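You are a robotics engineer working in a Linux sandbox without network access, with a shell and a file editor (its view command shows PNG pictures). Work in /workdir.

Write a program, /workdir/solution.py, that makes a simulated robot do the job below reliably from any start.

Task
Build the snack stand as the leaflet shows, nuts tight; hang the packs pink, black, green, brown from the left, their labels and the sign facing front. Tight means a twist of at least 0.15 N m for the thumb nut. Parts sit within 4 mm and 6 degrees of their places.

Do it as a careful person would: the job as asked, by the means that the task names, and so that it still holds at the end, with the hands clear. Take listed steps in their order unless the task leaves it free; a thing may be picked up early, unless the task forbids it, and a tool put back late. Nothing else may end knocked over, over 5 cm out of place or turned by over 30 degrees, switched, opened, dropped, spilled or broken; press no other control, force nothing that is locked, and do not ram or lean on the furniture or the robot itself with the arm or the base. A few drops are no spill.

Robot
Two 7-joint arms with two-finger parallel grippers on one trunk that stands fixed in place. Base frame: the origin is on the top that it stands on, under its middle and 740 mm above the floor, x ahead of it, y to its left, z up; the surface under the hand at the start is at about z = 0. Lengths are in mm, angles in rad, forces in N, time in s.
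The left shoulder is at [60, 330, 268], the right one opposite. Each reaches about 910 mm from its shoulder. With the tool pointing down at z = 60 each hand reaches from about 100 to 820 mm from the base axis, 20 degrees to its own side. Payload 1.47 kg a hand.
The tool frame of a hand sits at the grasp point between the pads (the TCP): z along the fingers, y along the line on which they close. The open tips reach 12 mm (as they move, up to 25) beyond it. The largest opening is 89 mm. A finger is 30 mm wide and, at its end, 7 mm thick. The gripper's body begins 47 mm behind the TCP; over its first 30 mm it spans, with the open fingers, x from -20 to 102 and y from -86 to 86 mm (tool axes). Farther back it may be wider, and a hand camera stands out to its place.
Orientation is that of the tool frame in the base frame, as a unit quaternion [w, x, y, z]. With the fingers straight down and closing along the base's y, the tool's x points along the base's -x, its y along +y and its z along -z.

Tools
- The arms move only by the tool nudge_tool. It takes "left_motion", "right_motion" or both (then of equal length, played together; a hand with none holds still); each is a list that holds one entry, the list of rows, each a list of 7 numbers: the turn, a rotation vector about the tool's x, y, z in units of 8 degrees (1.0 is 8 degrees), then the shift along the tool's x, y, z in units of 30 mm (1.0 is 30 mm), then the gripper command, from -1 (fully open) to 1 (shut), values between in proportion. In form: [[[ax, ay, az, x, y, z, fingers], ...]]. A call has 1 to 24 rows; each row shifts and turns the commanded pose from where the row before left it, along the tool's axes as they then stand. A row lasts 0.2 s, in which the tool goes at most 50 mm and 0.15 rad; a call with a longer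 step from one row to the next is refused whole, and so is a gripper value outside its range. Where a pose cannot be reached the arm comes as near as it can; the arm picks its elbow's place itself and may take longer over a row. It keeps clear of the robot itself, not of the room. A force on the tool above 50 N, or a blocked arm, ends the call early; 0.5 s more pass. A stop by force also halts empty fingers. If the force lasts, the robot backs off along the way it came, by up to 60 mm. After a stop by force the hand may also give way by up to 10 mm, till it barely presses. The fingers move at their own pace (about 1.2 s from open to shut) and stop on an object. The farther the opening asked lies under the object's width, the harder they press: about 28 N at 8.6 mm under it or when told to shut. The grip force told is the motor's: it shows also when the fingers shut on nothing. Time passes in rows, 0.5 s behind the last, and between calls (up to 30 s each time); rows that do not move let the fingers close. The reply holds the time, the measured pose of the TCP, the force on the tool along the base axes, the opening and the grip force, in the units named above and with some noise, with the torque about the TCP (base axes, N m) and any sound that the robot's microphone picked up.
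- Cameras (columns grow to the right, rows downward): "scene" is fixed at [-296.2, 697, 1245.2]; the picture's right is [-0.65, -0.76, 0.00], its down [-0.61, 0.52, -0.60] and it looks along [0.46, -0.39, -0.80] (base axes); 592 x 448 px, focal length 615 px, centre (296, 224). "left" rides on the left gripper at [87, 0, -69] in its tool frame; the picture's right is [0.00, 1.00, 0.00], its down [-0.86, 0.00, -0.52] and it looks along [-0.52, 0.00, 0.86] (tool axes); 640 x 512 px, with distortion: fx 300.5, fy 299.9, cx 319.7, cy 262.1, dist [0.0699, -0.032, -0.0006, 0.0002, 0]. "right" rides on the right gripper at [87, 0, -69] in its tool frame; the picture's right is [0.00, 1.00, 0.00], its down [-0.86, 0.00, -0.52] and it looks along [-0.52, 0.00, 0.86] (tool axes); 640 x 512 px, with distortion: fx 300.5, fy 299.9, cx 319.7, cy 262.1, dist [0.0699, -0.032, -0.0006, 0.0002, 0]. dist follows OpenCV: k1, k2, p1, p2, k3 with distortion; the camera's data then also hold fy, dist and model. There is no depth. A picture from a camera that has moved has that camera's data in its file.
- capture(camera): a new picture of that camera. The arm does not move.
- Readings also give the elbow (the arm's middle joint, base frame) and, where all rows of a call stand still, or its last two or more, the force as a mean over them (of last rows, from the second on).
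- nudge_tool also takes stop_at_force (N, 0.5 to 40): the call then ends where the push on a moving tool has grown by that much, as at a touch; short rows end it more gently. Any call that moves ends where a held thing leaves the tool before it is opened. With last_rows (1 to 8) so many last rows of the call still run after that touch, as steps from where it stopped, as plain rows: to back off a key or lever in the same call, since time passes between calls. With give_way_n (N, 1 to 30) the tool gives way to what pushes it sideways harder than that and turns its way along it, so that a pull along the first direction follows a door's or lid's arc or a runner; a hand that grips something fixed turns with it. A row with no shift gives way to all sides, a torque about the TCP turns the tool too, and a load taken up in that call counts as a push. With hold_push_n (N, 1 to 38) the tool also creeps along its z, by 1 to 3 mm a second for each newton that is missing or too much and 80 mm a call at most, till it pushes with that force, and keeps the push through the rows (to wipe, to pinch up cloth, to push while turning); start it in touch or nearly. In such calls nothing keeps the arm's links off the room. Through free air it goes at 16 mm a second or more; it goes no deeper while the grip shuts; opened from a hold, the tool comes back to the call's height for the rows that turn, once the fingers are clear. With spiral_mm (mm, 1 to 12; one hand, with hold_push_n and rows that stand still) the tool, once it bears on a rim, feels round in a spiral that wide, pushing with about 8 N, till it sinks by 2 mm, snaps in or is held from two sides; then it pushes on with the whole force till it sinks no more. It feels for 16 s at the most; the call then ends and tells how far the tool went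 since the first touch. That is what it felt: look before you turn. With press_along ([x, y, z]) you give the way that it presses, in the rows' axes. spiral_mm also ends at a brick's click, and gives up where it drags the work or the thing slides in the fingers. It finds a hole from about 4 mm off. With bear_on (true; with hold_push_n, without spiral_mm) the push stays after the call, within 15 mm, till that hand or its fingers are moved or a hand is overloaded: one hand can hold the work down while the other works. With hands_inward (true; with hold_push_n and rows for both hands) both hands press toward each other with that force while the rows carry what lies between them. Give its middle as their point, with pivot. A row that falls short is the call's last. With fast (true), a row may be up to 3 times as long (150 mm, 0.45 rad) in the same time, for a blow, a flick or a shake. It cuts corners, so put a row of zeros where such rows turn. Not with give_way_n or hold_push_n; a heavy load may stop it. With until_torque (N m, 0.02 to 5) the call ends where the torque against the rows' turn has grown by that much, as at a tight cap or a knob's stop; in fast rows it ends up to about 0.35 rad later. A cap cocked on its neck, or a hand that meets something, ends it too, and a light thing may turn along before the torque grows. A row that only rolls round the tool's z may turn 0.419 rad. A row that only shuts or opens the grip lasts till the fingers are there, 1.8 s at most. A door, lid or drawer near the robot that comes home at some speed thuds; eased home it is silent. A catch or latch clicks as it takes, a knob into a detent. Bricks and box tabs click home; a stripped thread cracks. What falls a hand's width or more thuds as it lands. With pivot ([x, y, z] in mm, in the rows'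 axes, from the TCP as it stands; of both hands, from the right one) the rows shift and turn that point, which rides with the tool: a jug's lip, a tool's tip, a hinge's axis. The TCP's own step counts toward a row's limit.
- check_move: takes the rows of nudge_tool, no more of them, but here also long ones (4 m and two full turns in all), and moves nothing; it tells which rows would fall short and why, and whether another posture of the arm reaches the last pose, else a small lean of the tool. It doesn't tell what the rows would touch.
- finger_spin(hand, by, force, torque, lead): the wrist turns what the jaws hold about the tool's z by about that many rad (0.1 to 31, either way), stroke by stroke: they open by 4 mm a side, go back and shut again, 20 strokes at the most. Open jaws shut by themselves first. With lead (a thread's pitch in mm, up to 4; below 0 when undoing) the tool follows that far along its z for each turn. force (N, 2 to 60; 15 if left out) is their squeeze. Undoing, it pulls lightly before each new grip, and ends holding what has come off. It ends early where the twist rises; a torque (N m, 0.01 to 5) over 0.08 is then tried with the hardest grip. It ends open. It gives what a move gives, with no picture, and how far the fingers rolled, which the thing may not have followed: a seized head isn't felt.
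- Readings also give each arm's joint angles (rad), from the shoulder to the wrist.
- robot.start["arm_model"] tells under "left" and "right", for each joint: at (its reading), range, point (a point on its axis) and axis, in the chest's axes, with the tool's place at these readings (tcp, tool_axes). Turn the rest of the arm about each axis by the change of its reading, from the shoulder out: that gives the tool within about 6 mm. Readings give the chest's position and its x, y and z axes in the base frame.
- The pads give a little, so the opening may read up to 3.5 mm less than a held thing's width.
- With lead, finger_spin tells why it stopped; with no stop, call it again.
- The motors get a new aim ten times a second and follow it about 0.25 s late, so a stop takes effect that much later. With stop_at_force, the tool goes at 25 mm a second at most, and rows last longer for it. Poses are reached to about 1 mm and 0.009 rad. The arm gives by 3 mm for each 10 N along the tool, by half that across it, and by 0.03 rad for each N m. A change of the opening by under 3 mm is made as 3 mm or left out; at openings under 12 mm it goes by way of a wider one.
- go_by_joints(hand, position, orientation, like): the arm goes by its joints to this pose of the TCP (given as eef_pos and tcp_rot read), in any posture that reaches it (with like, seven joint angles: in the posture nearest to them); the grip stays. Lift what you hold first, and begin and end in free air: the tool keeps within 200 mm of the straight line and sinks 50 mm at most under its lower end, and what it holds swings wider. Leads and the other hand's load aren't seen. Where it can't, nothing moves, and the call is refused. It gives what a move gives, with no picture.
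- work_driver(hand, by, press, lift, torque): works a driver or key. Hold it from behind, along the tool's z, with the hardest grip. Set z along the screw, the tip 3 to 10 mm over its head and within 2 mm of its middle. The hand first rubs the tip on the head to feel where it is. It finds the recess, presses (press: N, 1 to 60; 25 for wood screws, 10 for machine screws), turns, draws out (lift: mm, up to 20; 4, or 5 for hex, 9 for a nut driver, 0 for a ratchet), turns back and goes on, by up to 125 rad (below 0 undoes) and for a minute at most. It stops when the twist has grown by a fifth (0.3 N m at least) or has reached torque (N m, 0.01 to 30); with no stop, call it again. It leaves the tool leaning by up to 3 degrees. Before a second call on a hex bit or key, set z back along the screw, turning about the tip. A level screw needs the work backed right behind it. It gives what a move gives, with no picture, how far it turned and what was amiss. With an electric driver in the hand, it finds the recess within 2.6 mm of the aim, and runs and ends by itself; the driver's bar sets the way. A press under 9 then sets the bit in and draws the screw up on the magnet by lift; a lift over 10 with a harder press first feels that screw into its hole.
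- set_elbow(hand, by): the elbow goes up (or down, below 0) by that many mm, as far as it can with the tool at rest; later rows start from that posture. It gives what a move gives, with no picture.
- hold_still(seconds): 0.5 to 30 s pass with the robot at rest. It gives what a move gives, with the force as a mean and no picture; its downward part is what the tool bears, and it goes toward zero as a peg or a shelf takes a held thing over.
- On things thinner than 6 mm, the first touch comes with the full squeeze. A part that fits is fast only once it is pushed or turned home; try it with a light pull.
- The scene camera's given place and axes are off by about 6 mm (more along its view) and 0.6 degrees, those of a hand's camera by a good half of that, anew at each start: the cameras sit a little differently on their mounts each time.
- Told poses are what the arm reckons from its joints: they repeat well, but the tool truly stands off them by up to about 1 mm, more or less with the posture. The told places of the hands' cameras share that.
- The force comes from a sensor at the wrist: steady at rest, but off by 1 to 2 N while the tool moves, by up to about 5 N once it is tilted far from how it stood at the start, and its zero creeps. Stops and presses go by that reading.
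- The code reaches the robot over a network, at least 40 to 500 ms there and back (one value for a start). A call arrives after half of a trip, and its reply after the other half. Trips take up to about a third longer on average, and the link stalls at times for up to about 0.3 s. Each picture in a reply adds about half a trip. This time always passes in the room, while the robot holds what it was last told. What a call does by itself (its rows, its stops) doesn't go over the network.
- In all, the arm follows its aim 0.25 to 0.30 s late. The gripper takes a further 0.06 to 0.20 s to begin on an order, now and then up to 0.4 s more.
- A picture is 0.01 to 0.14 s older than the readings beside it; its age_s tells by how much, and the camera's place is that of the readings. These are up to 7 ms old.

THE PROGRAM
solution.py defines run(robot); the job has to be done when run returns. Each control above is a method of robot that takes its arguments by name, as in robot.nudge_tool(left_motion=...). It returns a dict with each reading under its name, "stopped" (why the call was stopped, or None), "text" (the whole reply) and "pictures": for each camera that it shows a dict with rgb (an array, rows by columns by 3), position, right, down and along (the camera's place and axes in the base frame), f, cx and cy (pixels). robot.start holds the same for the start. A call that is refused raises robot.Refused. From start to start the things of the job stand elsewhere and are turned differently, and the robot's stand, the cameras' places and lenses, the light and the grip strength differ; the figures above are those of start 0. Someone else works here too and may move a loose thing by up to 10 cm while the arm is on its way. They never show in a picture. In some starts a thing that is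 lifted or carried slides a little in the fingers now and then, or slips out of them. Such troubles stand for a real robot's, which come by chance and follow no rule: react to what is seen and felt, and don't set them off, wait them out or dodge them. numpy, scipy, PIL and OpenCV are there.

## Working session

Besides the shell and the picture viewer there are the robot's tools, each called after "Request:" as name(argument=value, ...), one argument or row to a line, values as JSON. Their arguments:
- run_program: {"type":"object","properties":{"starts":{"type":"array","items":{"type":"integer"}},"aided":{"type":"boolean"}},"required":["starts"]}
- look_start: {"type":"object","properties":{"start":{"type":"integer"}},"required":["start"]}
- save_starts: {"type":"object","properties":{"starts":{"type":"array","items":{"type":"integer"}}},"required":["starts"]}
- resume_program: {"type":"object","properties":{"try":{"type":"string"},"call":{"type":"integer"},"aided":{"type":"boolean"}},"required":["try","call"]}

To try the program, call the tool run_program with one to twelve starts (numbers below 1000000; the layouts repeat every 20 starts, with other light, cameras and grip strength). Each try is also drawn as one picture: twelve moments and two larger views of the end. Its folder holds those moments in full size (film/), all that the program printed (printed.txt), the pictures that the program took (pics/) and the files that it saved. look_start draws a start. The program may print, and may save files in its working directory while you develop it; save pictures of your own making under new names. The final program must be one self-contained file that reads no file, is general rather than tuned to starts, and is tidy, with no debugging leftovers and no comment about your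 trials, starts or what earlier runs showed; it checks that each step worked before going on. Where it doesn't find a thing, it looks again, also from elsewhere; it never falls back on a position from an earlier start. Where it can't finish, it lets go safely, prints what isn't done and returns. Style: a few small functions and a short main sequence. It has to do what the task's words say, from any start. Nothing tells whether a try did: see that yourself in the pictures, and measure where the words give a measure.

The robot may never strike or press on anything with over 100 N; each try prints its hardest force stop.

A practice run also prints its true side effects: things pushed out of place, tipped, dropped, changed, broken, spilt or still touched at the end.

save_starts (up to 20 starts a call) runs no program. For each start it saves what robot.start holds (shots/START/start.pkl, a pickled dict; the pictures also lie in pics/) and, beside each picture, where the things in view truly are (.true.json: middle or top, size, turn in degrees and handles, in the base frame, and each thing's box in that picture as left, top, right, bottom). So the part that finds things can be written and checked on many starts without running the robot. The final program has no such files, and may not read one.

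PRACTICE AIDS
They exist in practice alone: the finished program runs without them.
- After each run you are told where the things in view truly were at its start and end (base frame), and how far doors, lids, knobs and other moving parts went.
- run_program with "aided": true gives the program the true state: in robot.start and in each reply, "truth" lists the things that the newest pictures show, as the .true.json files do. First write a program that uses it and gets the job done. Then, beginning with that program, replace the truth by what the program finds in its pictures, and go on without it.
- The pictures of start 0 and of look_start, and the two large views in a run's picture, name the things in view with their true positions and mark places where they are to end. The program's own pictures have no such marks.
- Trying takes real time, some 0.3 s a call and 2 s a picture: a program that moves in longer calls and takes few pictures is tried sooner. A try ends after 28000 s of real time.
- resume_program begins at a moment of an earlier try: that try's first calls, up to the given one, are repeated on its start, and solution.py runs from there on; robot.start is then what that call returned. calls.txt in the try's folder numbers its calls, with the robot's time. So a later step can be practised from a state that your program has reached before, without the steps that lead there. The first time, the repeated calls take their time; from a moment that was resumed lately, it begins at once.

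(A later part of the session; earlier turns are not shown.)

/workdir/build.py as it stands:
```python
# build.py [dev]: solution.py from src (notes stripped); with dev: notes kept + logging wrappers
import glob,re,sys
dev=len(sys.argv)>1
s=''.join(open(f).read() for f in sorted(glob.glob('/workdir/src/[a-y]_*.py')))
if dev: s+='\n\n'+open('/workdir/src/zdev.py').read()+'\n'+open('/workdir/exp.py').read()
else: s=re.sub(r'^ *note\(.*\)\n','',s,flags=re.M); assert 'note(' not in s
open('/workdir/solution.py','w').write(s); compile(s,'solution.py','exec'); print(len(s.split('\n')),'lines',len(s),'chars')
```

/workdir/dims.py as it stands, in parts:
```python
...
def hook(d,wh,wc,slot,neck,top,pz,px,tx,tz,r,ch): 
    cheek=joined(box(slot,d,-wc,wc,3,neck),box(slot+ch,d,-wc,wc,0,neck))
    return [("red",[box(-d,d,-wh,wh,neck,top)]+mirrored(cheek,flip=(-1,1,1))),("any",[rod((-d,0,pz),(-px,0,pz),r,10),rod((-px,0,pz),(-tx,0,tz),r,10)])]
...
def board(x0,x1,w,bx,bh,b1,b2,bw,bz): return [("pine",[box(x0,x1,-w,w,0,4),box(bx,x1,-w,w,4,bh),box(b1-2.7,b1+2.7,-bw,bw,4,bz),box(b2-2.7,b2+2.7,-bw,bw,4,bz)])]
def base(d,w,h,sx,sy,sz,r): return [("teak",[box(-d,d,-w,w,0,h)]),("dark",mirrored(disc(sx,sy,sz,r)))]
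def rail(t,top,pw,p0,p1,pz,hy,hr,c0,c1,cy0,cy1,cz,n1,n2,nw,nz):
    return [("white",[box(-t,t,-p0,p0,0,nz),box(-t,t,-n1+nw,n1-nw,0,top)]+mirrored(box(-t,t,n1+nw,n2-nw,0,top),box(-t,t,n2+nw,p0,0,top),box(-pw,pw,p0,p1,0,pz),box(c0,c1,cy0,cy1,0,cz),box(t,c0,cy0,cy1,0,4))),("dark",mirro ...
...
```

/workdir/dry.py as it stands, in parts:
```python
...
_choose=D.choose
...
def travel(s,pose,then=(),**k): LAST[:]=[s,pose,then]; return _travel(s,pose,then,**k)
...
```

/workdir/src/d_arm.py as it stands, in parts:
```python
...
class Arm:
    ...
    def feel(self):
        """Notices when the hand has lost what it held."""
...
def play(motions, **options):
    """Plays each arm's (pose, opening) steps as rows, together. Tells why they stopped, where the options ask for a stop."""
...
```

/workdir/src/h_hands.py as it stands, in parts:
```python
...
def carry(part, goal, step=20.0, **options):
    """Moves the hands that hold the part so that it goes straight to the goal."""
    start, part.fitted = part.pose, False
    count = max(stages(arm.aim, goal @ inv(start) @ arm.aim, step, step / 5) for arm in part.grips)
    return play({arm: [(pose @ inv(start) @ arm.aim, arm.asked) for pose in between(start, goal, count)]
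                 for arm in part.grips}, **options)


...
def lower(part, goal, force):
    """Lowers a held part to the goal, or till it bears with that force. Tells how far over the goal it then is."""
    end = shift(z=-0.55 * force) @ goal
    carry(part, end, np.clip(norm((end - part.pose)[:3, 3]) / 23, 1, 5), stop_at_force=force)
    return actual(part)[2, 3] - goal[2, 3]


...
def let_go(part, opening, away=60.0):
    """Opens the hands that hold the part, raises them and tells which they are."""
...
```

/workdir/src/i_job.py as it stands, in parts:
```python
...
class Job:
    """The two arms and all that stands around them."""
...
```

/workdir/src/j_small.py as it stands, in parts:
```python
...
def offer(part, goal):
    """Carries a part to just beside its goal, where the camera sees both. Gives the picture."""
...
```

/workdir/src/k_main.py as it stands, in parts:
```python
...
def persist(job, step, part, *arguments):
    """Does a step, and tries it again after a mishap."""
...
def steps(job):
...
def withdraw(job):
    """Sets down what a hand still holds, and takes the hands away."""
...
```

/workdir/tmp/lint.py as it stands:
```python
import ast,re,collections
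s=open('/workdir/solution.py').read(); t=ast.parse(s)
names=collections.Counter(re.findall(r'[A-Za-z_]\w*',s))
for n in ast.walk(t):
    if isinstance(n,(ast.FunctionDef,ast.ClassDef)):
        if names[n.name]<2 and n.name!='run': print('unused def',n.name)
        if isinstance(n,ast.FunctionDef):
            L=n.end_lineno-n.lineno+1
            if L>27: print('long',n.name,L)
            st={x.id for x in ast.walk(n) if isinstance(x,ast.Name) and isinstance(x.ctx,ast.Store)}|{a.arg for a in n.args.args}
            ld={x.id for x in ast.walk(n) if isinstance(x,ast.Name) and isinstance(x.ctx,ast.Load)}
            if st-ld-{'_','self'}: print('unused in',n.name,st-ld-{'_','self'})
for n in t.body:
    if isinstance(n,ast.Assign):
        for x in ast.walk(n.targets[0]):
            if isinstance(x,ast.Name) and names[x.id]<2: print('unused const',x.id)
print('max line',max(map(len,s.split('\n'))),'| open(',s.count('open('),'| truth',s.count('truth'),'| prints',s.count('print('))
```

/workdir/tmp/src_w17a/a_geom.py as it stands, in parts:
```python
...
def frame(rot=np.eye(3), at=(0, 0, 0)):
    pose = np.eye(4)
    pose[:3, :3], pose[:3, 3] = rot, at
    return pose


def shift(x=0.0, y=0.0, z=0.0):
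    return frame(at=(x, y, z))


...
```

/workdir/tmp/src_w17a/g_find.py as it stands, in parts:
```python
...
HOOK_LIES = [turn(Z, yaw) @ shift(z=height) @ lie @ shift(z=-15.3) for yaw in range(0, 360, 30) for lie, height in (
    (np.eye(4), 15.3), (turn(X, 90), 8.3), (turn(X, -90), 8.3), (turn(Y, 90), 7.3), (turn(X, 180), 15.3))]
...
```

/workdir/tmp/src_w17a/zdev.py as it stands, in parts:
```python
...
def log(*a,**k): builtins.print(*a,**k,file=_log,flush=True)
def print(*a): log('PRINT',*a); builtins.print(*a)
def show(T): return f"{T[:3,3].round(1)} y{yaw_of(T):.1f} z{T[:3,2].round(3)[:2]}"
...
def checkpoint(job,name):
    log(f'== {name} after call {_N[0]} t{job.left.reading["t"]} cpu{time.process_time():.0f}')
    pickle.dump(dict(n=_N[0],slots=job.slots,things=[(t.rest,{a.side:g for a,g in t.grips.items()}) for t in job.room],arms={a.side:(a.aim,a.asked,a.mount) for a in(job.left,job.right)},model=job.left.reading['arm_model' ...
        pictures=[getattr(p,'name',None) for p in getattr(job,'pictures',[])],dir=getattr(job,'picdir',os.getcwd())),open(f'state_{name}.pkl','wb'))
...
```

View /workdir/tmp/a.png

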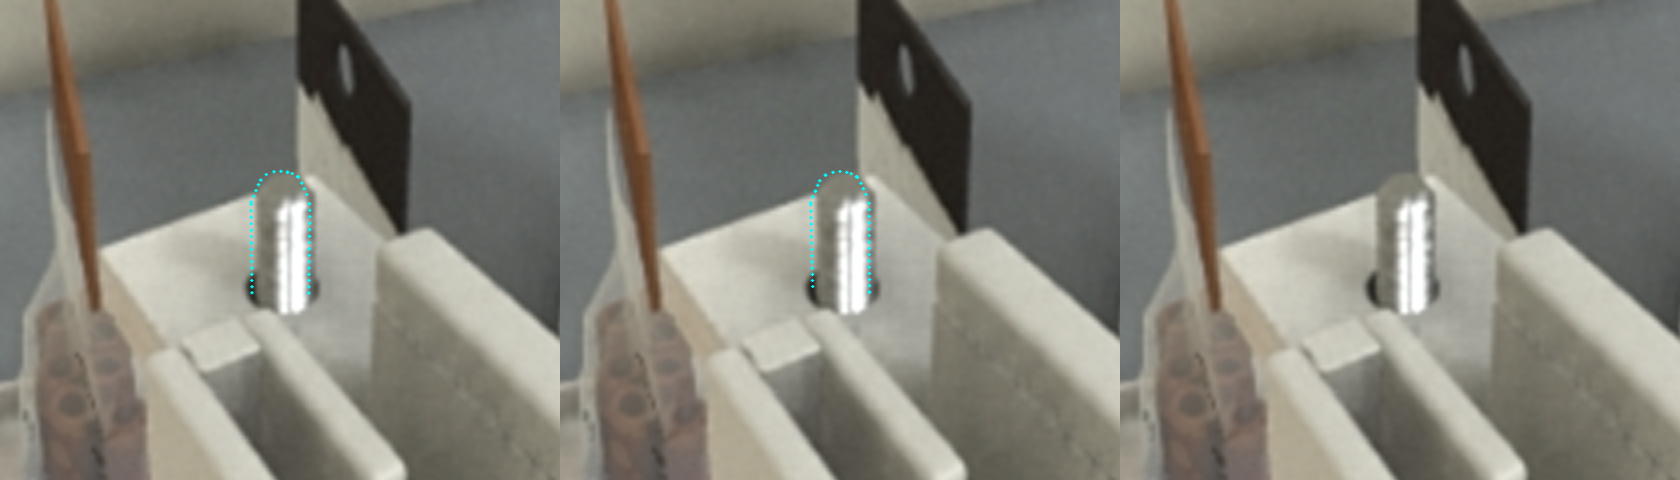

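```bash
cd /workdir
cat > tmp/exp_drop2.py <<'E'
CAP[0]=3000
_fetch=fetch; _choose=choose; _DONE=set(); _RIGHT=[False]
def choose(job,*a):
    arms=job.arms
    if _RIGHT[0]: job.arms=arms[::-1]
    try: return _choose(job,*a)
    finally: job.arms=arms
def overturn(job,hook):
    B=job.board.rest@shift(z=30)
    for goals in ([B@l for l in HOOK_LIES[3::5] if (B@l)[1,2]>0.8],[B@l for l in HOOK_LIES[4::5]]):
        _fetch(job,hook,job.hooks,goals,HOOK_LIES)
        offer(hook,hook.goal); carry(hook,shift(z=15)@hook.goal); lower(hook,hook.goal,2.5); let_go(hook,27)
    log('OVERTURNED',show(hook.rest))
def fetch(job,part,kind,seats,lies):
    first=id(part) not in _DONE; _DONE.add(id(part)); odd=int(abs(job.base.rest[0,3]))%2
    if first and part is job.hooks[2]: overturn(job,part)
    _RIGHT[0]=not first and part in (job.hooks[1],job.nuts[1]) and (odd or part is job.hooks[1])
    _fetch(job,part,kind,seats,lies); _RIGHT[0]=False
    if first and part in (job.nuts[1],job.hooks[1]):
        arm,=part.grips
        rng=np.random.default_rng(int(abs(job.base.rest[1,3])*100)+len(_DONE))
        for _ in range(20):
            at=np.r_[job.base.rest[:2,3]+(rng.uniform(-20,170),rng.uniform(-150,240)),rng.uniform(200,320)]
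            if arm.travel(frame(arm.aim[:3,:3],at)): break
        log('DROP',part.name,at.round())
        arm.narrowest=-np.inf; play({arm:[(arm.aim,40)]}); play({arm:[(arm.aim,0)]}); arm.narrowest=5; arm.feel()
def run(robot):
    try:
        job=Job(robot)
        for k,(step,*args) in enumerate(steps(job)):
            if k in (0,1,2,3,4,7,8,9,10):
                try: persist(job,step,*args)
                except Failed as e:
                    print('GAVE UP',k,e)
                    withdraw(job); args[0].fitted=True; args[0].rest=job.rail.rest@args[1]@shift(z=14*(k<7))
                    if k<3: break
        withdraw(job); checkpoint(job,'end')
    except Exception as e:
        log(traceback.format_exc()); builtins.print('CRASH',repr(e)[:200])
E
python build.py; python tmp/lint.py; WALL=28 timeout 560 ./dryall 3,4,7,8,9,10 | cut -c1-200
```

```text
1815 lines 93689 chars
long calibrate 41
long fit 28
long bridge 28
long run_down 30
long set_pack 28
long route 30
max line 125 | open( 0 | truth 0 | prints 2
0 3:L-0 1wall slack0.09 4:L8 1rail slack0.05 7:L-0 3part slack0.07 8:L6 2part 9:L9 2part slack0.09 10:l0u0L-0 2part 13s
1 3:L8 -1rail slack0.04 4:L-0 2part slack0.08 7:L0 2part slack0.04 8:L-0 2part slack0.04 9:l0u0L-0 1part slack0.08 10:L0 3rail 10s
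2 3:L-0 2part 4:L-4 2part slack0.06 7:L0 0part 8:L0 3part 9:L-0 3part 10:L0 1leaf 19s
3 3:L4 1rail slack0.05 4:L-0 2part slack0.04 7:L42 2wall 8:L-0 3part 9:L-0 2part 10:L-0 2part 7s
4 3:L10 2part slack0.08 4:L-0 2part slack0.06 7:L-0 2part 8:u0L-0 2part 9:L13 4rail slack0.06 10:L-0 3part 8s
5 3:L-0 1part slack0.04 4:L8 1part slack0.07 7:l0L45 2part slack0.04 8:L0 3part slack0.05 9:l0L-0 2part 10:u0L-0 2part 12s
6 3:L4 1part slack0.08 4:L8 1part slack0.04 7:L-0 2part slack0.04 8:L-0 2part slack0.05 9:L-0 3part 10:L-0 2part 8s
7 3:L24 3part slack0.05 4:L-24 1rail slack0.05 7:L0 3part slack0.04 8:L0 2rail slack0.07 9:L-0 3part 10:L0 2leaf 9s
8 3:L-8 2part slack0.06 4:L4 2part slack0.04 7:L-0 3part 8:L0 2part 9:L0 4rail 10:L-0 2part 18s
9 3:L-15 -2part slack0.04 4:L4 1part slack0.07 7:L-15 2rail slack0.06 8:L0 2part slack0.04 9:L-0 2part 10:l7L40 2part 12s
10 3:L-0 1part slack0.09 4:L8 1part slack0.04 v[1] 7:L0 2part slack0.04 8:L0 2part slack0.05 9:L-0 2part 10:L-0 2part 8s
11 3:L8 -1rail slack0.06 7:L-15 2rail slack0.05 8:L0 3part 9:L-0 2part 10:u0L-0 2wall slack0.09 8s
12 3:L4 1rail slack0.08 4:L4 2part slack0.06 7:L-0 3part 8:L0 3part 9:L-0 3part 10:L-0 3part 8s
13 3:L8 0rail slack0.08 4:L8 1part slack0.05 7:L0 3part slack0.04 8:L-0 3part 9:L0 2part 10:l0u0L0 2part 10s
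14 3:L8 1part slack0.06 4:L-8 2part slack0.07 7:L1 1rail slack0.04 8:L0 4rail 9:L42 2wall 10:L-0 3part 12s
15 3:L4 1part slack0.07 4:L4 2part slack0.04 7:L0 2part slack0.04 8:L0 4part 9:l0u0L-0 2part 10:L0 3rail slack0.09 10s
16 3:L-0 2part slack0.07 4:L-4 2part slack0.05 7:L0 3rail slack0.09 8:L0 2part 9:L-0 2part 10:L-0 2part 19s
17 3:L-0 1part slack0.06 4:L4 2part slack0.05 7:L-1 2rail 8:L0 2part 9:L-0 2part 10:L0 1leaf 14s
18 3:L0 2part 4:L4 2part slack0.04 7:L-30 1rail 8:L0 2part 9:L-0 2part 10:L-0 2part 8s
19 3:L12 2part slack0.07 4:L4 2part slack0.05 7:L0 3rail slack0.05 8:L0 3part 9:L5 1rail 10:L-0 3part 18s
```

```bash
cd /workdir; cp tmp/exp_drop2.py exp.py; python build.py dev; cp -r src tmp/src_w17b
```

```text
1952 lines 101663 chars
```

Request:
run_program(
  starts=[101,104,105,109,111,114,118,119,102,107],
  aided=true,
)

```text
start 101: the program ran to its end; ended at 1258 s after 503 calls; force stops 0; side effects: none; picture: runs/057_start101/film.png
truly, at the start (base frame, mm): stand base middle [234.0, -68.0, 18.0], turned -88.0 degrees; post middle [419.0, 322.0, 101.0], turned -86.0 degrees; post middle [423.0, 258.0, 101.0], turned -86.0 degrees; notched rail middle [356.0, -54.0, 29.0], turned 92.0 degrees; stand sign middle [431.0, -30.0, 50.0], turned -86.0 degrees; hook middle [256.0, 312.0, 27.0], turned -86.0 degrees; pink wafer hang pack middle [306.0, -396.0, 77.0], turned -100.0 degrees; hook middle [260.0, 248.0, 27.0], turned -86.0 degrees; spiral biscuit hang pack middle [184.0, -375.0, 77.0], turned -100.0 degrees; hook middle [366.0, 368.0, 30.0], turned 12.0 degrees; green wafer hang pack middle [367.0, -407.0, 77.0], turned -100.0 degrees; hook middle [394.0, 174.0, 16.0], turned 9.0 degrees; chocolate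 wafer hang pack middle [245.0, -386.0, 77.0], turned -100.0 degrees; thumb nut middle [192.0, 308.0, 10.0], turned -86.0 degrees; thumb nut middle [196.0, 244.0, 10.0], turned -86.0 degrees; rail rest middle [395.0, -33.0, 13.0], turned -86.0 degrees
truly, at the end (base frame, mm): stand base middle [234.0, -68.0, 18.0], turned -88.0 degrees; post middle [250.0, 122.0, 103.0], turned -90.0 degrees; post middle [261.0, -258.0, 103.0], turned -84.0 degrees; notched rail middle [262.0, -68.0, 193.0], turned -88.0 degrees; stand sign middle [431.0, -30.0, 50.0], turned -86.0 degrees; hook middle [232.0, -26.0, 196.0], turned -89.0 degrees; pink wafer hang pack middle [306.0, -396.0, 77.0], turned -100.0 degrees; hook middle [230.0, 59.0, 196.0], turned -89.0 degrees; spiral biscuit hang pack middle [184.0, -375.0, 77.0], turned -100.0 degrees; hook middle [235.0, -111.0, 197.0], turned -88.0 degrees; green wafer hang pack middle [367.0, -407.0, 77.0], turned -100.0 degrees; hook middle [238.0, -198.0, 196.0], turned -88.0 degrees; chocolate wafer hang pack middle [245.0, -386.0, 77.0], turned -100.0 degrees; thumb nut middle [250.0, 122.0, 198.0], turned 47.0 degrees; thumb nut middle [261.0, -258.0, 198.0], turned -25.0 degrees
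thumb nut: the thumb nut was missed
hook: it slipped from the left hand

start 104: the program ran to its end; ended at 1686 s after 707 calls; force stops 0; side effects: none; picture: runs/057_start104/film.png
truly, at the start (base frame, mm): stand base middle [281.0, -69.0, 18.0], turned -97.0 degrees; post middle [475.0, 305.0, 101.0], turned -93.0 degrees; post middle [472.0, 241.0, 101.0], turned -93.0 degrees; notched rail middle [427.0, -83.0, 29.0], turned -90.0 degrees; stand sign middle [485.0, -83.0, 50.0], turned -90.0 degrees; hook middle [394.0, 334.0, 24.0], turned -38.0 degrees; pink wafer hang pack middle [376.0, -386.0, 77.0], turned -89.0 degrees; hook middle [355.0, 175.0, 9.0], turned 11.0 degrees; spiral biscuit hang pack middle [251.0, -388.0, 77.0], turned -89.0 degrees; hook middle [257.0, 275.0, 20.0], turned -93.0 degrees; green wafer hang pack middle [438.0, -386.0, 77.0], turned -89.0 degrees; hook middle [384.0, 246.0, 26.0], turned -93.0 degrees; chocolate wafer hang pack middle [314.0, -387.0, 77.0], turned -89.0 degrees; thumb nut middle [239.0, 318.0, 10.0], turned 54.0 degrees; thumb nut middle [249.0, 222.0, 10.0], turned 161.0 degrees; pouch tray middle [345.0, -387.0, 9.0], turned -89.0 degrees
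truly, at the end (base frame, mm): stand base middle [281.0, -69.0, 18.0], turned -97.0 degrees; post middle [325.0, 117.0, 103.0], turned -90.0 degrees; post middle [281.0, -261.0, 103.0], turned -90.0 degrees; notched rail middle [310.0, -73.0, 193.0], turned -96.0 degrees; stand sign middle [488.0, -83.0, 50.0], turned -90.0 degrees; hook middle [287.0, -26.0, 197.0], turned -97.0 degrees; pink wafer hang pack middle [376.0, -386.0, 77.0], turned -89.0 degrees; hook middle [267.0, -198.0, 196.0], turned -97.0 degrees; spiral biscuit hang pack middle [251.0, -388.0, 77.0], turned -89.0 degrees; hook middle [277.0, -112.0, 196.0], turned -97.0 degrees; green wafer hang pack middle [438.0, -386.0, 77.0], turned -89.0 degrees; hook middle [296.0, 58.0, 197.0], turned -96.0 degrees; chocolate wafer hang pack middle [314.0, -387.0, 77.0], turned -89.0 degrees; thumb nut middle [325.0, 117.0, 198.0], turned 157.0 degrees; thumb nut middle [281.0, -261.0, 198.0], turned -129.0 degrees
thumb nut: it slipped from the left hand
hook: it slipped from the left hand
hook: the hook can't be turned as needed

start 105: the program ran to its end; ended at 2992 s after 1247 calls; force stops 0; side effects: none; picture: runs/057_start105/film.png
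truly, at the start (base frame, mm): stand base middle [228.0, 23.0, 18.0], turned -88.0 degrees; post middle [412.0, 357.0, 101.0], turned -90.0 degrees; post middle [412.0, 293.0, 101.0], turned -90.0 degrees; notched rail middle [362.0, -35.0, 29.0], turned -85.0 degrees; stand sign middle [419.0, -30.0, 50.0], turned -85.0 degrees; hook middle [256.0, 380.0, 9.0], turned 112.0 degrees; pink wafer hang pack middle [335.0, -338.0, 77.0], turned -85.0 degrees; hook middle [250.0, 293.0, 27.0], turned -90.0 degrees; spiral biscuit hang pack middle [211.0, -348.0, 77.0], turned -85.0 degrees; hook middle [325.0, 408.0, 30.0], turned -39.0 degrees; green wafer hang pack middle [397.0, -332.0, 77.0], turned -85.0 degrees; hook middle [325.0, 293.0, 26.0], turned -90.0 degrees; chocolate wafer hang pack middle [274.0, -343.0, 77.0], turned -85.0 degrees; thumb nut middle [185.0, 357.0, 10.0], turned -90.0 degrees; thumb nut middle [185.0, 293.0, 10.0], turned -90.0 degrees; pouch tray middle [304.0, -340.0, 9.0], turned -85.0 degrees
truly, at the end (base frame, mm): stand base middle [228.0, 23.0, 18.0], turned -88.0 degrees; post middle [245.0, 213.0, 103.0], turned -90.0 degrees; post middle [255.0, -167.0, 103.0], turned -90.0 degrees; notched rail middle [256.0, 24.0, 193.0], turned -88.0 degrees; stand sign middle [421.0, -30.0, 50.0], turned -85.0 degrees; hook middle [229.0, -20.0, 197.0], turned -87.0 degrees; pink wafer hang pack middle [335.0, -338.0, 77.0], turned -85.0 degrees; hook middle [60.0, 56.0, 9.0], turned 100.0 degrees; spiral biscuit hang pack middle [211.0, -348.0, 77.0], turned -85.0 degrees; hook middle [226.0, 66.0, 196.0], turned -88.0 degrees; green wafer hang pack middle [397.0, -332.0, 77.0], turned -85.0 degrees; hook middle [224.0, 152.0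, 197.0], turned -87.0 degrees; chocolate wafer hang pack middle [274.0, -343.0, 77.0], turned -85.0 degrees; thumb nut middle [245.0, 213.0, 198.0], turned -147.0 degrees; thumb nut middle [440.0, 412.0, 13.0], turned 69.0 degrees
thumb nut: it slipped from the left hand
thumb nut: the thumb nut was missed
thumb nut: the thumb nut was missed
thumb nut: the thumb nut doesn't sit as it should
thumb nut: the thumb nut doesn't go in
thumb nut: the thumb nut doesn't go in
thumb nut: the thumb nut doesn't go in
thumb nut: the thumb nut doesn't go in
GAVE UP 4 the thumb nut could not be fitted
hook: it slipped from the left hand
hook: the hook was missed
hook: the left hand can't reach the hook
hook: the left hand can't reach the hook
hook: the left hand can't reach the hook
hook: the left hand can't reach the hook
hook: there is no room to grasp a hook
hook: there is no room to grasp a hook
hook: there is no room to grasp a hook
hook: there is no room to grasp a hook
GAVE UP 10 the hook could not be fitted

start 109: the program ran to its end; ended at 3003 s after 1179 calls; force stops 0; side effects: none; picture: runs/057_start109/film.png
truly, at the start (base frame, mm): stand base middle [244.0, -26.0, 18.0], turned -91.0 degrees; post middle [442.0, 338.0, 101.0], turned -96.0 degrees; post middle [435.0, 274.0, 101.0], turned -96.0 degrees; notched rail middle [372.0, -6.0, 29.0], turned -88.0 degrees; stand sign middle [429.0, -4.0, 50.0], turned -88.0 degrees; hook middle [281.0, 358.0, 20.0], turned 28.0 degrees; pink wafer hang pack middle [330.0, -363.0, 77.0], turned -99.0 degrees; hook middle [273.0, 291.0, 27.0], turned -96.0 degrees; spiral biscuit hang pack middle [207.0, -344.0, 77.0], turned -99.0 degrees; hook middle [401.0, 317.0, 13.0], turned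 -109.0 degrees; green wafer hang pack middle [391.0, -373.0, 77.0], turned -99.0 degrees; hook middle [348.0, 283.0, 26.0], turned -98.0 degrees; chocolate wafer hang pack middle [269.0, -353.0, 77.0], turned -99.0 degrees; thumb nut middle [190.0, 392.0, 8.0], turned 120.0 degrees; thumb nut middle [226.0, 254.0, 8.0], turned 44.0 degrees; pouch tray middle [300.0, -358.0, 9.0], turned -99.0 degrees
truly, at the end (base frame, mm): stand base middle [244.0, -26.0, 18.0], turned -91.0 degrees; post middle [269.0, 163.0, 103.0], turned -90.0 degrees; post middle [263.0, -216.0, 103.0], turned -94.0 degrees; notched rail middle [272.0, -26.0, 193.0], turned -91.0 degrees; stand sign middle [430.0, -8.0, 50.0], turned -88.0 degrees; hook middle [243.0, -69.0, 197.0], turned -90.0 degrees; pink wafer hang pack middle [330.0, -363.0, 77.0], turned -99.0 degrees; hook middle [246.0, 103.0, 196.0], turned -91.0 degrees; spiral biscuit hang pack middle [207.0, -344.0, 77.0], turned -99.0 degrees; hook middle [245.0, 18.0, 196.0], turned -91.0 degrees; green wafer hang pack middle [391.0, -373.0, 77.0], turned -99.0 degrees; hook middle [313.0, -46.0, 9.0], turned 81.0 degrees; chocolate wafer hang pack middle [269.0, -353.0, 77.0], turned -99.0 degrees; thumb nut middle [263.0, -216.0, 198.0], turned -166.0 degrees; thumb nut middle [269.0, 163.0, 198.0], turned -88.0 degrees
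thumb nut: it slipped from the left hand
thumb nut: the thumb nut was missed
thumb nut: the thumb nut doesn't sit as it should
thumb nut: the thumb nut doesn't go in
thumb nut: the thumb nut doesn't go in
thumb nut: the thumb nut doesn't go in
hook: it slipped from the left hand
hook: the hook can't be turned as needed
hook: the hook is not where it was
hook: the hook can't be turned as needed
CRASH RuntimeError('dev time cap')

start 111: the program ran to its end; ended at 2261 s after 1039 calls; force stops 0; side effects: none; picture: runs/057_start111/film.png
truly, at the start (base frame, mm): stand base middle [221.0, -70.0, 18.0], turned -91.0 degrees; post middle [411.0, 298.0, 101.0], turned -86.0 degrees; post middle [415.0, 235.0, 101.0], turned -86.0 degrees; notched rail middle [354.0, -80.0, 29.0], turned -89.0 degrees; stand sign middle [412.0, -80.0, 50.0], turned -89.0 degrees; hook middle [251.0, 263.0, 20.0], turned 167.0 degrees; pink wafer hang pack middle [333.0, -395.0, 77.0], turned -98.0 degrees; hook middle [284.0, 186.0, 16.0], turned -101.0 degrees; spiral biscuit hang pack middle [210.0, -377.0, 77.0], turned -98.0 degrees; hook middle [323.0, 293.0, 26.0], turned -86.0 degrees; green wafer hang pack middle [395.0, -403.0, 77.0], turned -98.0 degrees; hook middle [397.0, 363.0, 30.0], turned 2.0 degrees; chocolate wafer hang pack middle [272.0, -386.0, 77.0], turned -98.0 degrees; thumb nut middle [184.0, 283.0, 10.0], turned -86.0 degrees; rail rest middle [376.0, -80.0, 13.0], turned -89.0 degrees; parts board middle [301.0, 259.0, 15.0], turned -86.0 degrees
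truly, at the end (base frame, mm): stand base middle [221.0, -70.0, 18.0], turned -91.0 degrees; post middle [246.0, 119.0, 103.0], turned -89.0 degrees; post middle [240.0, -261.0, 103.0], turned -89.0 degrees; notched rail middle [250.0, -71.0, 193.0], turned -91.0 degrees; stand sign middle [416.0, -84.0, 50.0], turned -89.0 degrees; hook middle [219.0, -199.0, 196.0], turned -91.0 degrees; pink wafer hang pack middle [333.0, -395.0, 77.0], turned -98.0 degrees; hook middle [222.0, -26.0, 197.0], turned -91.0 degrees; spiral biscuit hang pack middle [210.0, -377.0, 77.0], turned -98.0 degrees; hook middle [224.0, 58.0, 197.0], turned -91.0 degrees; green wafer hang pack middle [395.0, -403.0, 77.0], turned -98.0 degrees; hook middle [221.0, -113.0, 196.0], turned -91.0 degrees; chocolate wafer hang pack middle [272.0, -386.0, 77.0], turned -98.0 degrees; thumb nut middle [246.0, 119.0, 198.0], turned 102.0 degrees; thumb nut middle [241.0, -261.0, 192.0], turned 2.0 degrees
thumb nut: it slipped from the left hand
thumb nut: the thumb nut doesn't sit as it should
thumb nut: the thumb nut doesn't go in
thumb nut: the thumb nut doesn't sit as it should
thumb nut: the thumb nut doesn't go in
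thumb nut: the thumb nut doesn't go in
thumb nut: the thumb nut doesn't go in
thumb nut: the thumb nut doesn't sit as it should
GAVE UP 4 the thumb nut could not be fitted
hook: it slipped from the left hand

start 114: the program ran to its end; ended at 1796 s after 768 calls; force stops 0; side effects: none; picture: runs/057_start114/film.png
truly, at the start (base frame, mm): stand base middle [249.0, -86.0, 18.0], turned 93.0 degrees; post middle [413.0, 307.0, 101.0], turned -90.0 degrees; post middle [413.0, 243.0, 101.0], turned -90.0 degrees; notched rail middle [374.0, -31.0, 29.0], turned -92.0 degrees; stand sign middle [431.0, -33.0, 50.0], turned -92.0 degrees; hook middle [241.0, 336.0, 20.0], turned 128.0 degrees; pink wafer hang pack middle [308.0, -419.0, 77.0], turned -104.0 degrees; hook middle [269.0, 201.0, 16.0], turned -91.0 degrees; spiral biscuit hang pack middle [188.0, -388.0, 77.0], turned -104.0 degrees; hook middle [312.0, 367.0, 9.0], turned -165.0 degrees; green wafer hang pack middle [368.0, -435.0, 77.0], turned -104.0 degrees; hook middle [325.0, 243.0, 26.0], turned -90.0 degrees; chocolate wafer hang pack middle [249.0, -404.0, 77.0], turned -104.0 degrees; thumb nut middle [185.0, 307.0, 10.0], turned -90.0 degrees; thumb nut middle [185.0, 243.0, 10.0], turned -90.0 degrees; pouch tray middle [278.0, -411.0, 9.0], turned -104.0 degrees
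truly, at the end (base frame, mm): stand base middle [249.0, -86.0, 18.0], turned 93.0 degrees; post middle [238.0, -277.0, 103.0], turned -120.0 degrees; post middle [216.0, 102.0, 103.0], turned -90.0 degrees; notched rail middle [221.0, -87.0, 193.0], turned 93.0 degrees; stand sign middle [433.0, -33.0, 50.0], turned -92.0 degrees; hook middle [252.0, -128.0, 196.0], turned 93.0 degrees; pink wafer hang pack middle [308.0, -419.0, 77.0], turned -104.0 degrees; hook middle [242.0, 43.0, 197.0], turned 93.0 degrees; spiral biscuit hang pack middle [188.0, -388.0, 77.0], turned -104.0 degrees; hook middle [247.0, -42.0, 197.0], turned 93.0 degrees; green wafer hang pack middle [368.0, -435.0, 77.0], turned -104.0 degrees; hook middle [257.0, -215.0, 196.0], turned 93.0 degrees; chocolate wafer hang pack middle [249.0, -404.0, 77.0], turned -104.0 degrees; thumb nut middle [238.0, -277.0, 198.0], turned -11.0 degrees; thumb nut middle [216.0, 102.0, 198.0], turned 157.0 degrees
thumb nut: it slipped from the left hand
thumb nut: the thumb nut doesn't go in
hook: it slipped from the left hand
hook: the hook was missed
hook: the hook was missed

start 118: the program ran to its end; ended at 1699 s after 594 calls; force stops 0; side effects: none; picture: runs/057_start118/film.png
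truly, at the start (base frame, mm): stand base middle [234.0, -127.0, 18.0], turned -85.0 degrees; post middle [418.0, 245.0, 101.0], turned -92.0 degrees; post middle [416.0, 182.0, 101.0], turned -92.0 degrees; notched rail middle [369.0, -112.0, 29.0], turned -92.0 degrees; stand sign middle [426.0, -114.0, 50.0], turned -92.0 degrees; hook middle [205.0, 251.0, 20.0], turned -158.0 degrees; pink wafer hang pack middle [308.0, -467.0, 77.0], turned -105.0 degrees; hook middle [253.0, 188.0, 27.0], turned -92.0 degrees; spiral biscuit hang pack middle [188.0, -436.0, 77.0], turned -105.0 degrees; hook middle [330.0, 249.0, 26.0], turned -92.0 degrees; green wafer hang pack middle [368.0, -483.0, 77.0], turned -105.0 degrees; hook middle [328.0, 185.0, 26.0], turned -92.0 degrees; chocolate wafer hang pack middle [249.0, -452.0, 77.0], turned -105.0 degrees; thumb nut middle [374.0, 290.0, 8.0], turned 25.0 degrees; thumb nut middle [188.0, 191.0, 10.0], turned -92.0 degrees; leaflet middle [579.0, 159.0, 133.0], turned -86.0 degrees
truly, at the end (base frame, mm): stand base middle [234.0, -127.0, 18.0], turned -85.0 degrees; post middle [237.0, 64.0, 103.0], turned -90.0 degrees; post middle [274.0, -314.0, 103.0], turned -120.0 degrees; notched rail middle [261.0, -124.0, 193.0], turned -84.0 degrees; stand sign middle [426.0, -114.0, 50.0], turned -92.0 degrees; hook middle [205.0, 251.0, 20.0], turned -158.0 degrees; pink wafer hang pack middle [308.0, -467.0, 77.0], turned -105.0 degrees; hook middle [253.0, 188.0, 27.0], turned -92.0 degrees; spiral biscuit hang pack middle [188.0, -436.0, 77.0], turned -105.0 degrees; hook middle [330.0, 249.0, 27.0], turned -92.0 degrees; green wafer hang pack middle [368.0, -483.0, 77.0], turned -105.0 degrees; hook middle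 [328.0, 185.0, 27.0], turned -92.0 degrees; chocolate wafer hang pack middle [249.0, -452.0, 77.0], turned -105.0 degrees; thumb nut middle [222.0, -189.0, 35.0], turned 16.0 degrees; thumb nut middle [238.0, 64.0, 198.0], turned -17.0 degrees
thumb nut: it slipped from the left hand
thumb nut: a thumb nut is not to be found
thumb nut: a thumb nut is not to be found
thumb nut: a thumb nut is not to be found
CRASH TypeError('cannot unpack non-iterable int object')

start 119: the program ran to its end; ended at 1527 s after 697 calls; force stops 0; side effects: none; picture: runs/057_start119/film.png
truly, at the start (base frame, mm): stand base middle [271.0, 58.0, 18.0], turned -91.0 degrees; post middle [465.0, 389.0, 101.0], turned -90.0 degrees; post middle [465.0, 325.0, 101.0], turned -90.0 degrees; notched rail middle [432.0, 44.0, 29.0], turned -90.0 degrees; stand sign middle [489.0, 44.0, 50.0], turned -90.0 degrees; hook middle [291.0, 391.0, 20.0], turned -49.0 degrees; pink wafer hang pack middle [359.0, -289.0, 77.0], turned -82.0 degrees; hook middle [303.0, 324.0, 27.0], turned -90.0 degrees; spiral biscuit hang pack middle [236.0, -305.0, 77.0], turned -82.0 degrees; hook middle [410.0, 415.0, 20.0], turned -115.0 degrees; green wafer hang pack middle [420.0, -281.0, 77.0], turned -82.0 degrees; hook middle [378.0, 324.0, 26.0], turned -90.0 degrees; chocolate wafer hang pack middle [298.0, -297.0, 77.0], turned -82.0 degrees; thumb nut middle [223.0, 419.0, 10.0], turned 134.0 degrees; thumb nut middle [238.0, 324.0, 10.0], turned -90.0 degrees; rail rest middle [453.0, 44.0, 13.0], turned -90.0 degrees
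truly, at the end (base frame, mm): stand base middle [261.0, 60.0, 18.0], turned -89.0 degrees; post middle [280.0, 251.0, 103.0], turned -89.0 degrees; post middle [288.0, -129.0, 103.0], turned -88.0 degrees; notched rail middle [289.0, 60.0, 193.0], turned -89.0 degrees; stand sign middle [491.0, 44.0, 50.0], turned -90.0 degrees; hook middle [262.0, 16.0, 196.0], turned -89.0 degrees; pink wafer hang pack middle [359.0, -289.0, 77.0], turned -82.0 degrees; hook middle [258.0, 188.0, 196.0], turned -89.0 degrees; spiral biscuit hang pack middle [236.0, -305.0, 77.0], turned -82.0 degrees; hook middle [260.0, 103.0, 196.0], turned -89.0 degrees; green wafer hang pack middle [420.0, -281.0, 77.0], turned -82.0 degrees; hook middle [264.0, -70.0, 197.0], turned -89.0 degrees; chocolate wafer hang pack middle [298.0, -297.0, 77.0], turned -82.0 degrees; thumb nut middle [288.0, -129.0, 198.0], turned 46.0 degrees; thumb nut middle [280.0, 250.0, 198.0], turned -155.0 degrees
thumb nut: it slipped from the left hand
thumb nut: the thumb nut doesn't sit as it should
hook: it slipped from the left hand
hook: the rail is not where it was
hook: the rail is not where it was
hook: the rail is not where it was

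start 102: the program ran to its end; ended at 1713 s after 777 calls; force stops 0; side effects: none; picture: runs/057_start102/film.png
truly, at the start (base frame, mm): stand base middle [281.0, -133.0, 18.0], turned -88.0 degrees; post middle [462.0, 207.0, 101.0], turned -90.0 degrees; post middle [462.0, 143.0, 101.0], turned -90.0 degrees; notched rail middle [414.0, -183.0, 29.0], turned -95.0 degrees; stand sign middle [472.0, -188.0, 50.0], turned -95.0 degrees; hook middle [415.0, 250.0, 16.0], turned -86.0 degrees; pink wafer hang pack middle [350.0, -496.0, 77.0], turned -88.0 degrees; hook middle [300.0, 143.0, 26.0], turned -90.0 degrees; spiral biscuit hang pack middle [226.0, -500.0, 77.0], turned -88.0 degrees; hook middle [375.0, 142.0, 26.0], turned -89.0 degrees; green wafer hang pack middle [412.0, -494.0, 77.0], turned -88.0 degrees; hook middle [502.0, 127.0, 16.0], turned 158.0 degrees; chocolate wafer hang pack middle [289.0, -498.0, 77.0], turned -88.0 degrees; thumb nut middle [294.0, 180.0, 10.0], turned -90.0 degrees; thumb nut middle [235.0, 143.0, 10.0], turned -90.0 degrees; pouch tray middle [319.0, -497.0, 9.0], turned -88.0 degrees
truly, at the end (base frame, mm): stand base middle [281.0, -133.0, 18.0], turned -88.0 degrees; post middle [296.0, 57.0, 103.0], turned -90.0 degrees; post middle [310.0, -322.0, 103.0], turned -121.0 degrees; notched rail middle [310.0, -133.0, 193.0], turned -88.0 degrees; stand sign middle [473.0, -188.0, 50.0], turned -95.0 degrees; hook middle [280.0, -91.0, 197.0], turned -87.0 degrees; pink wafer hang pack middle [350.0, -496.0, 77.0], turned -88.0 degrees; hook middle [286.0, -262.0, 197.0], turned -88.0 degrees; spiral biscuit hang pack middle [226.0, -500.0, 77.0], turned -88.0 degrees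; hook middle [277.0, -5.0, 197.0], turned -88.0 degrees; green wafer hang pack middle [412.0, -494.0, 77.0], turned -88.0 degrees; hook middle [283.0, -177.0, 197.0], turned -88.0 degrees; chocolate wafer hang pack middle [289.0, -498.0, 77.0], turned -88.0 degrees; thumb nut middle [310.0, -322.0, 198.0], turned 136.0 degrees; thumb nut middle [296.0, 57.0, 198.0], turned 102.0 degrees
thumb nut: it slipped from the left hand
thumb nut: the thumb nut was missed
thumb nut: the thumb nut was missed
hook: it slipped from the left hand
hook: the hook can't be turned as needed

start 107: the program ran to its end; ended at 1677 s after 714 calls; force stops 0; side effects: none; picture: runs/057_start107/film.png
truly, at the start (base frame, mm): stand base middle [242.0, -12.0, 18.0], turned -94.0 degrees; post middle [413.0, 357.0, 101.0], turned -90.0 degrees; post middle [413.0, 293.0, 101.0], turned -90.0 degrees; notched rail middle [374.0, -22.0, 29.0], turned -89.0 degrees; stand sign middle [432.0, -21.0, 50.0], turned -89.0 degrees; hook middle [250.0, 357.0, 27.0], turned -90.0 degrees; pink wafer hang pack middle [334.0, -351.0, 77.0], turned -95.0 degrees; hook middle [312.0, 263.0, 20.0], turned -65.0 degrees; spiral biscuit hang pack middle [210.0, -341.0, 77.0], turned -95.0 degrees; hook middle [325.0, 357.0, 26.0], turned -90.0 degrees; green wafer hang pack middle [395.0, -356.0, 77.0], turned -95.0 degrees; hook middle [432.0, 245.0, 16.0], turned -58.0 degrees; chocolate wafer hang pack middle [272.0, -346.0, 77.0], turned -95.0 degrees; thumb nut middle [182.0, 389.0, 10.0], turned -13.0 degrees; thumb nut middle [179.0, 249.0, 8.0], turned 59.0 degrees; pouch tray middle [303.0, -349.0, 9.0], turned -95.0 degrees
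truly, at the end (base frame, mm): stand base middle [242.0, -12.0, 18.0], turned -94.0 degrees; post middle [276.0, 176.0, 103.0], turned -90.0 degrees; post middle [252.0, -204.0, 103.0], turned -90.0 degrees; notched rail middle [270.0, -14.0, 193.0], turned -94.0 degrees; stand sign middle [432.0, -21.0, 50.0], turned -89.0 degrees; hook middle [233.0, -140.0, 197.0], turned -94.0 degrees; pink wafer hang pack middle [334.0, -351.0, 77.0], turned -95.0 degrees; hook middle [244.0, 31.0, 196.0], turned -94.0 degrees; spiral biscuit hang pack middle [210.0, -341.0, 77.0], turned -95.0 degrees; hook middle [250.0, 117.0, 197.0], turned -94.0 degrees; green wafer hang pack middle [395.0, -356.0, 77.0], turned -95.0 degrees; hook middle [239.0, -55.0, 197.0], turned -94.0 degrees; chocolate wafer hang pack middle [272.0, -346.0, 77.0], turned -95.0 degrees; thumb nut middle [252.0, -204.0, 198.0], turned 103.0 degrees; thumb nut middle [276.0, 176.0, 198.0], turned -19.0 degrees
thumb nut: it slipped from the left hand
thumb nut: the right hand can't reach the thumb nut
hook: it slipped from the left hand
hook: the hook can't be turned as needed
```

```bash
cd /workdir; grep -n "Traceback" -A25 runs/057_start118/log.txt | tail -32 | cut -c1-170; grep -n "PRINT\|plan \|DROP\|round up thumb" runs/057_start118/log.txt | cut -c1-170 | tail -32
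```

```text
914-  File "solution.py", line 1455, in sightings
915-    score *= min(1, 0.5 + painted(model, pose, pictures))
916-                          ~~~~~~~^^^^^^^^^^^^^^^^^^^^^^^
917-  File "solution.py", line 748, in painted
918-    found, free = sum(sample(mask_of(picture, paint), picture.pixels(points)).sum(0) for picture in pictures)
--
922:Traceback (most recent call last):
923-  File "solution.py", line 1944, in run
924-    try: persist(job,step,*args)
925-         ~~~~~~~^^^^^^^^^^^^^^^^
926-  File "solution.py", line 1905, in persist
927-    try: _persist(job,step,part,*a)
928-         ~~~~~~~~^^^^^^^^^^^^^^^^^^
929-  File "solution.py", line 1793, in persist
930-    return step(job, part, *arguments)
931-  File "solution.py", line 1584, in set_nut
932-    fetch(job, nut, job.nuts, [job.rail.rest @ hole @ flat(14 * Z, yaw) for yaw in range(0, 360, 20)], NUT_LIES)
933-    ~~~~~^^^^^^^^^^^^^^^^^^^^^^^^^^^^^^^^^^^^^^^^^^^^^^^^^^^^^^^^^^^^^^^^^^^^^^^^^^^^^^^^^^^^^^^^^^^^^^^^^^^^^^^
934-  File "solution.py", line 1930, in fetch
935-    _fetch(job,part,kind,seats,lies); _RIGHT[0]=False
936-    ~~~~~~^^^^^^^^^^^^^^^^^^^^^^^^^^
937-  File "solution.py", line 1561, in fetch
938-    measured = [part] if part.fitted or stops and kind is job.nuts else inspect(job, kind)
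939-                                                                        ~~~~~~~^^^^^^^^^^^
940-  File "solution.py", line 1490, in inspect
941-    round_up(job, look(job.left, near, yaws=np.array(AROUND) + 25 * attempt, count=3), near, 60)
942-    ~~~~~~~~^^^^^^^^^^^^^^^^^^^^^^^^^^^^^^^^^^^^^^^^^^^^^^^^^^^^^^^^^^^^^^^^^^^^^^^^^^^^^^^^^^^^
943-  File "solution.py", line 1471, in round_up
944-    found = sightings(job, loose, pictures, near, reach + 15) if loose else []
945-            ~~~~~~~~~^^^^^^^^^^^^^^^^^^^^^^^^^^^^^^^^^^^^^^^^
946-  File "solution.py", line 1455, in sightings
947-    score *= min(1, 0.5 + painted(model, pose, pictures))
359:    * round up thumb nut [182. 509.  19.] [176.4 508.3  18.7] y5.6 z[0.993 0.049] 0.41
383:    * round up thumb nut [229. 317.   3.] [228.2 322.6   3.8] y93.1 z[ 0.151 -0.986] 0.5
395:    * round up thumb nut [221. 327.   7.] [222.3 325.2   1.9] y-88.1 z[-0.227  0.361] 0.32
411:    * round up thumb nut [225. 359.  17.] [219.4 356.3  17.2] y-120.0 z[0.88  0.475] 0.33
437:    * round up thumb nut [202. 445.  18.] [201.2 439.5  18.3] y-94.4 z[0.068 0.989] 0.59
442:PRINT thumb nut: a thumb nut is not to be found
471:    * round up thumb nut [211. 431.  12.] [217.2 431.7  11.8] y175.8 z[-0.995 -0.045] 0.59
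493:    * round up thumb nut [157. 434.  13.] [154.7 428.9  13. ] y-111.4 z[0.395 0.919] 0.33
504:    * round up thumb nut [160. 440.  13.] [157.3 434.5  12.8] y62.9 z[0.48 0.87] 0.52
529:    * round up thumb nut [175. 542.  14.] [174.  536.9  11.9] y84.3 z[0.098 0.919] 0.57
540:    * round up thumb nut [176. 539.  15.] [176.1 533.   12.9] y82.1 z[-0.035  0.956] 0.33
551:    * round up thumb nut [196. 535.  14.] [199.1 529.7  12.8] y112.7 z[-0.452  0.878] 0.38
575:    * round up thumb nut [245. 402.  26.] [239.9 399.3  25.8] y59.3 z[0.862 0.507] 0.51
586:    * round up thumb nut [212. 411.  18.] [217.6 413.1  17.8] y-162.6 z[-0.954 -0.296] 0.47
597:    * round up thumb nut [257. 408.  13.] [251.7 405.3  12.8] y25.5 z[0.906 0.411] 0.31
621:    * round up thumb nut [213. 449.  19.] [213.1 443.1  21.1] y-89.0 z[-0.088  0.949] 0.47
626:PRINT thumb nut: a thumb nut is not to be found
652:    * round up thumb nut [199. 364.  12.] [192.9 363.9  12.7] y179.3 z[ 0.988 -0.019] 0.5
671:    * round up thumb nut [224. 366.  13.] [222.4 360.7  12.8] y69.6 z[0.297 0.951] 0.26
683:    * round up thumb nut [224. 363.  13.] [218.  361.   12.8] y17.7 z[0.927 0.373] 0.3
705:    * round up thumb nut [223. 420.  30.] [224.1 414.3  27.9] y103.1 z[-0.125  0.945] 0.48
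715:    * round up thumb nut [286. 452.  18.] [280.7 454.   17.6] y-13.6 z[ 0.958 -0.287] 0.29
725:    * round up thumb nut [271. 489.   7.] [268.8 489.5   1.4] y-5.2 z[ 0.309 -0.132] 0.3
748:    * round up thumb nut [211. 447.  23.] [212.3 441.5  24.4] y-88.4 z[-0.145  0.973] 0.45
758:    * round up thumb nut [216. 446.  31.] [216.1 440.   32.4] y-87.0 z[-0.083  0.96 ] 0.29
768:    * round up thumb nut [160. 433.  13.] [158.1 427.8  13. ] y-112.2 z[0.347 0.938] 0.48
791:    * round up thumb nut [261. 484.  13.] [264.1 479.   13.3] y-58.0 z[-0.595  0.803] 0.4
796:PRINT thumb nut: a thumb nut is not to be found
819:    * round up thumb nut [404. 147.   7.] [406.9 152.3   7. ] y57.9 z[-0.512 -0.857] 0.27
854:    * round up thumb nut [174. 514.   9.] [175.  513.5   3.4] y-5.4 z[-0.17   0.106] 0.62
865:    * round up thumb nut [201. 464.  13.] [206.6 467.   13.3] y33.2 z[-0.889 -0.456] 0.28
888:    * round up thumb nut [ 131. -517.   14.] [ 125.1 -515.9   15.3] y165.0 z[ 0.939 -0.248] 0.74
```

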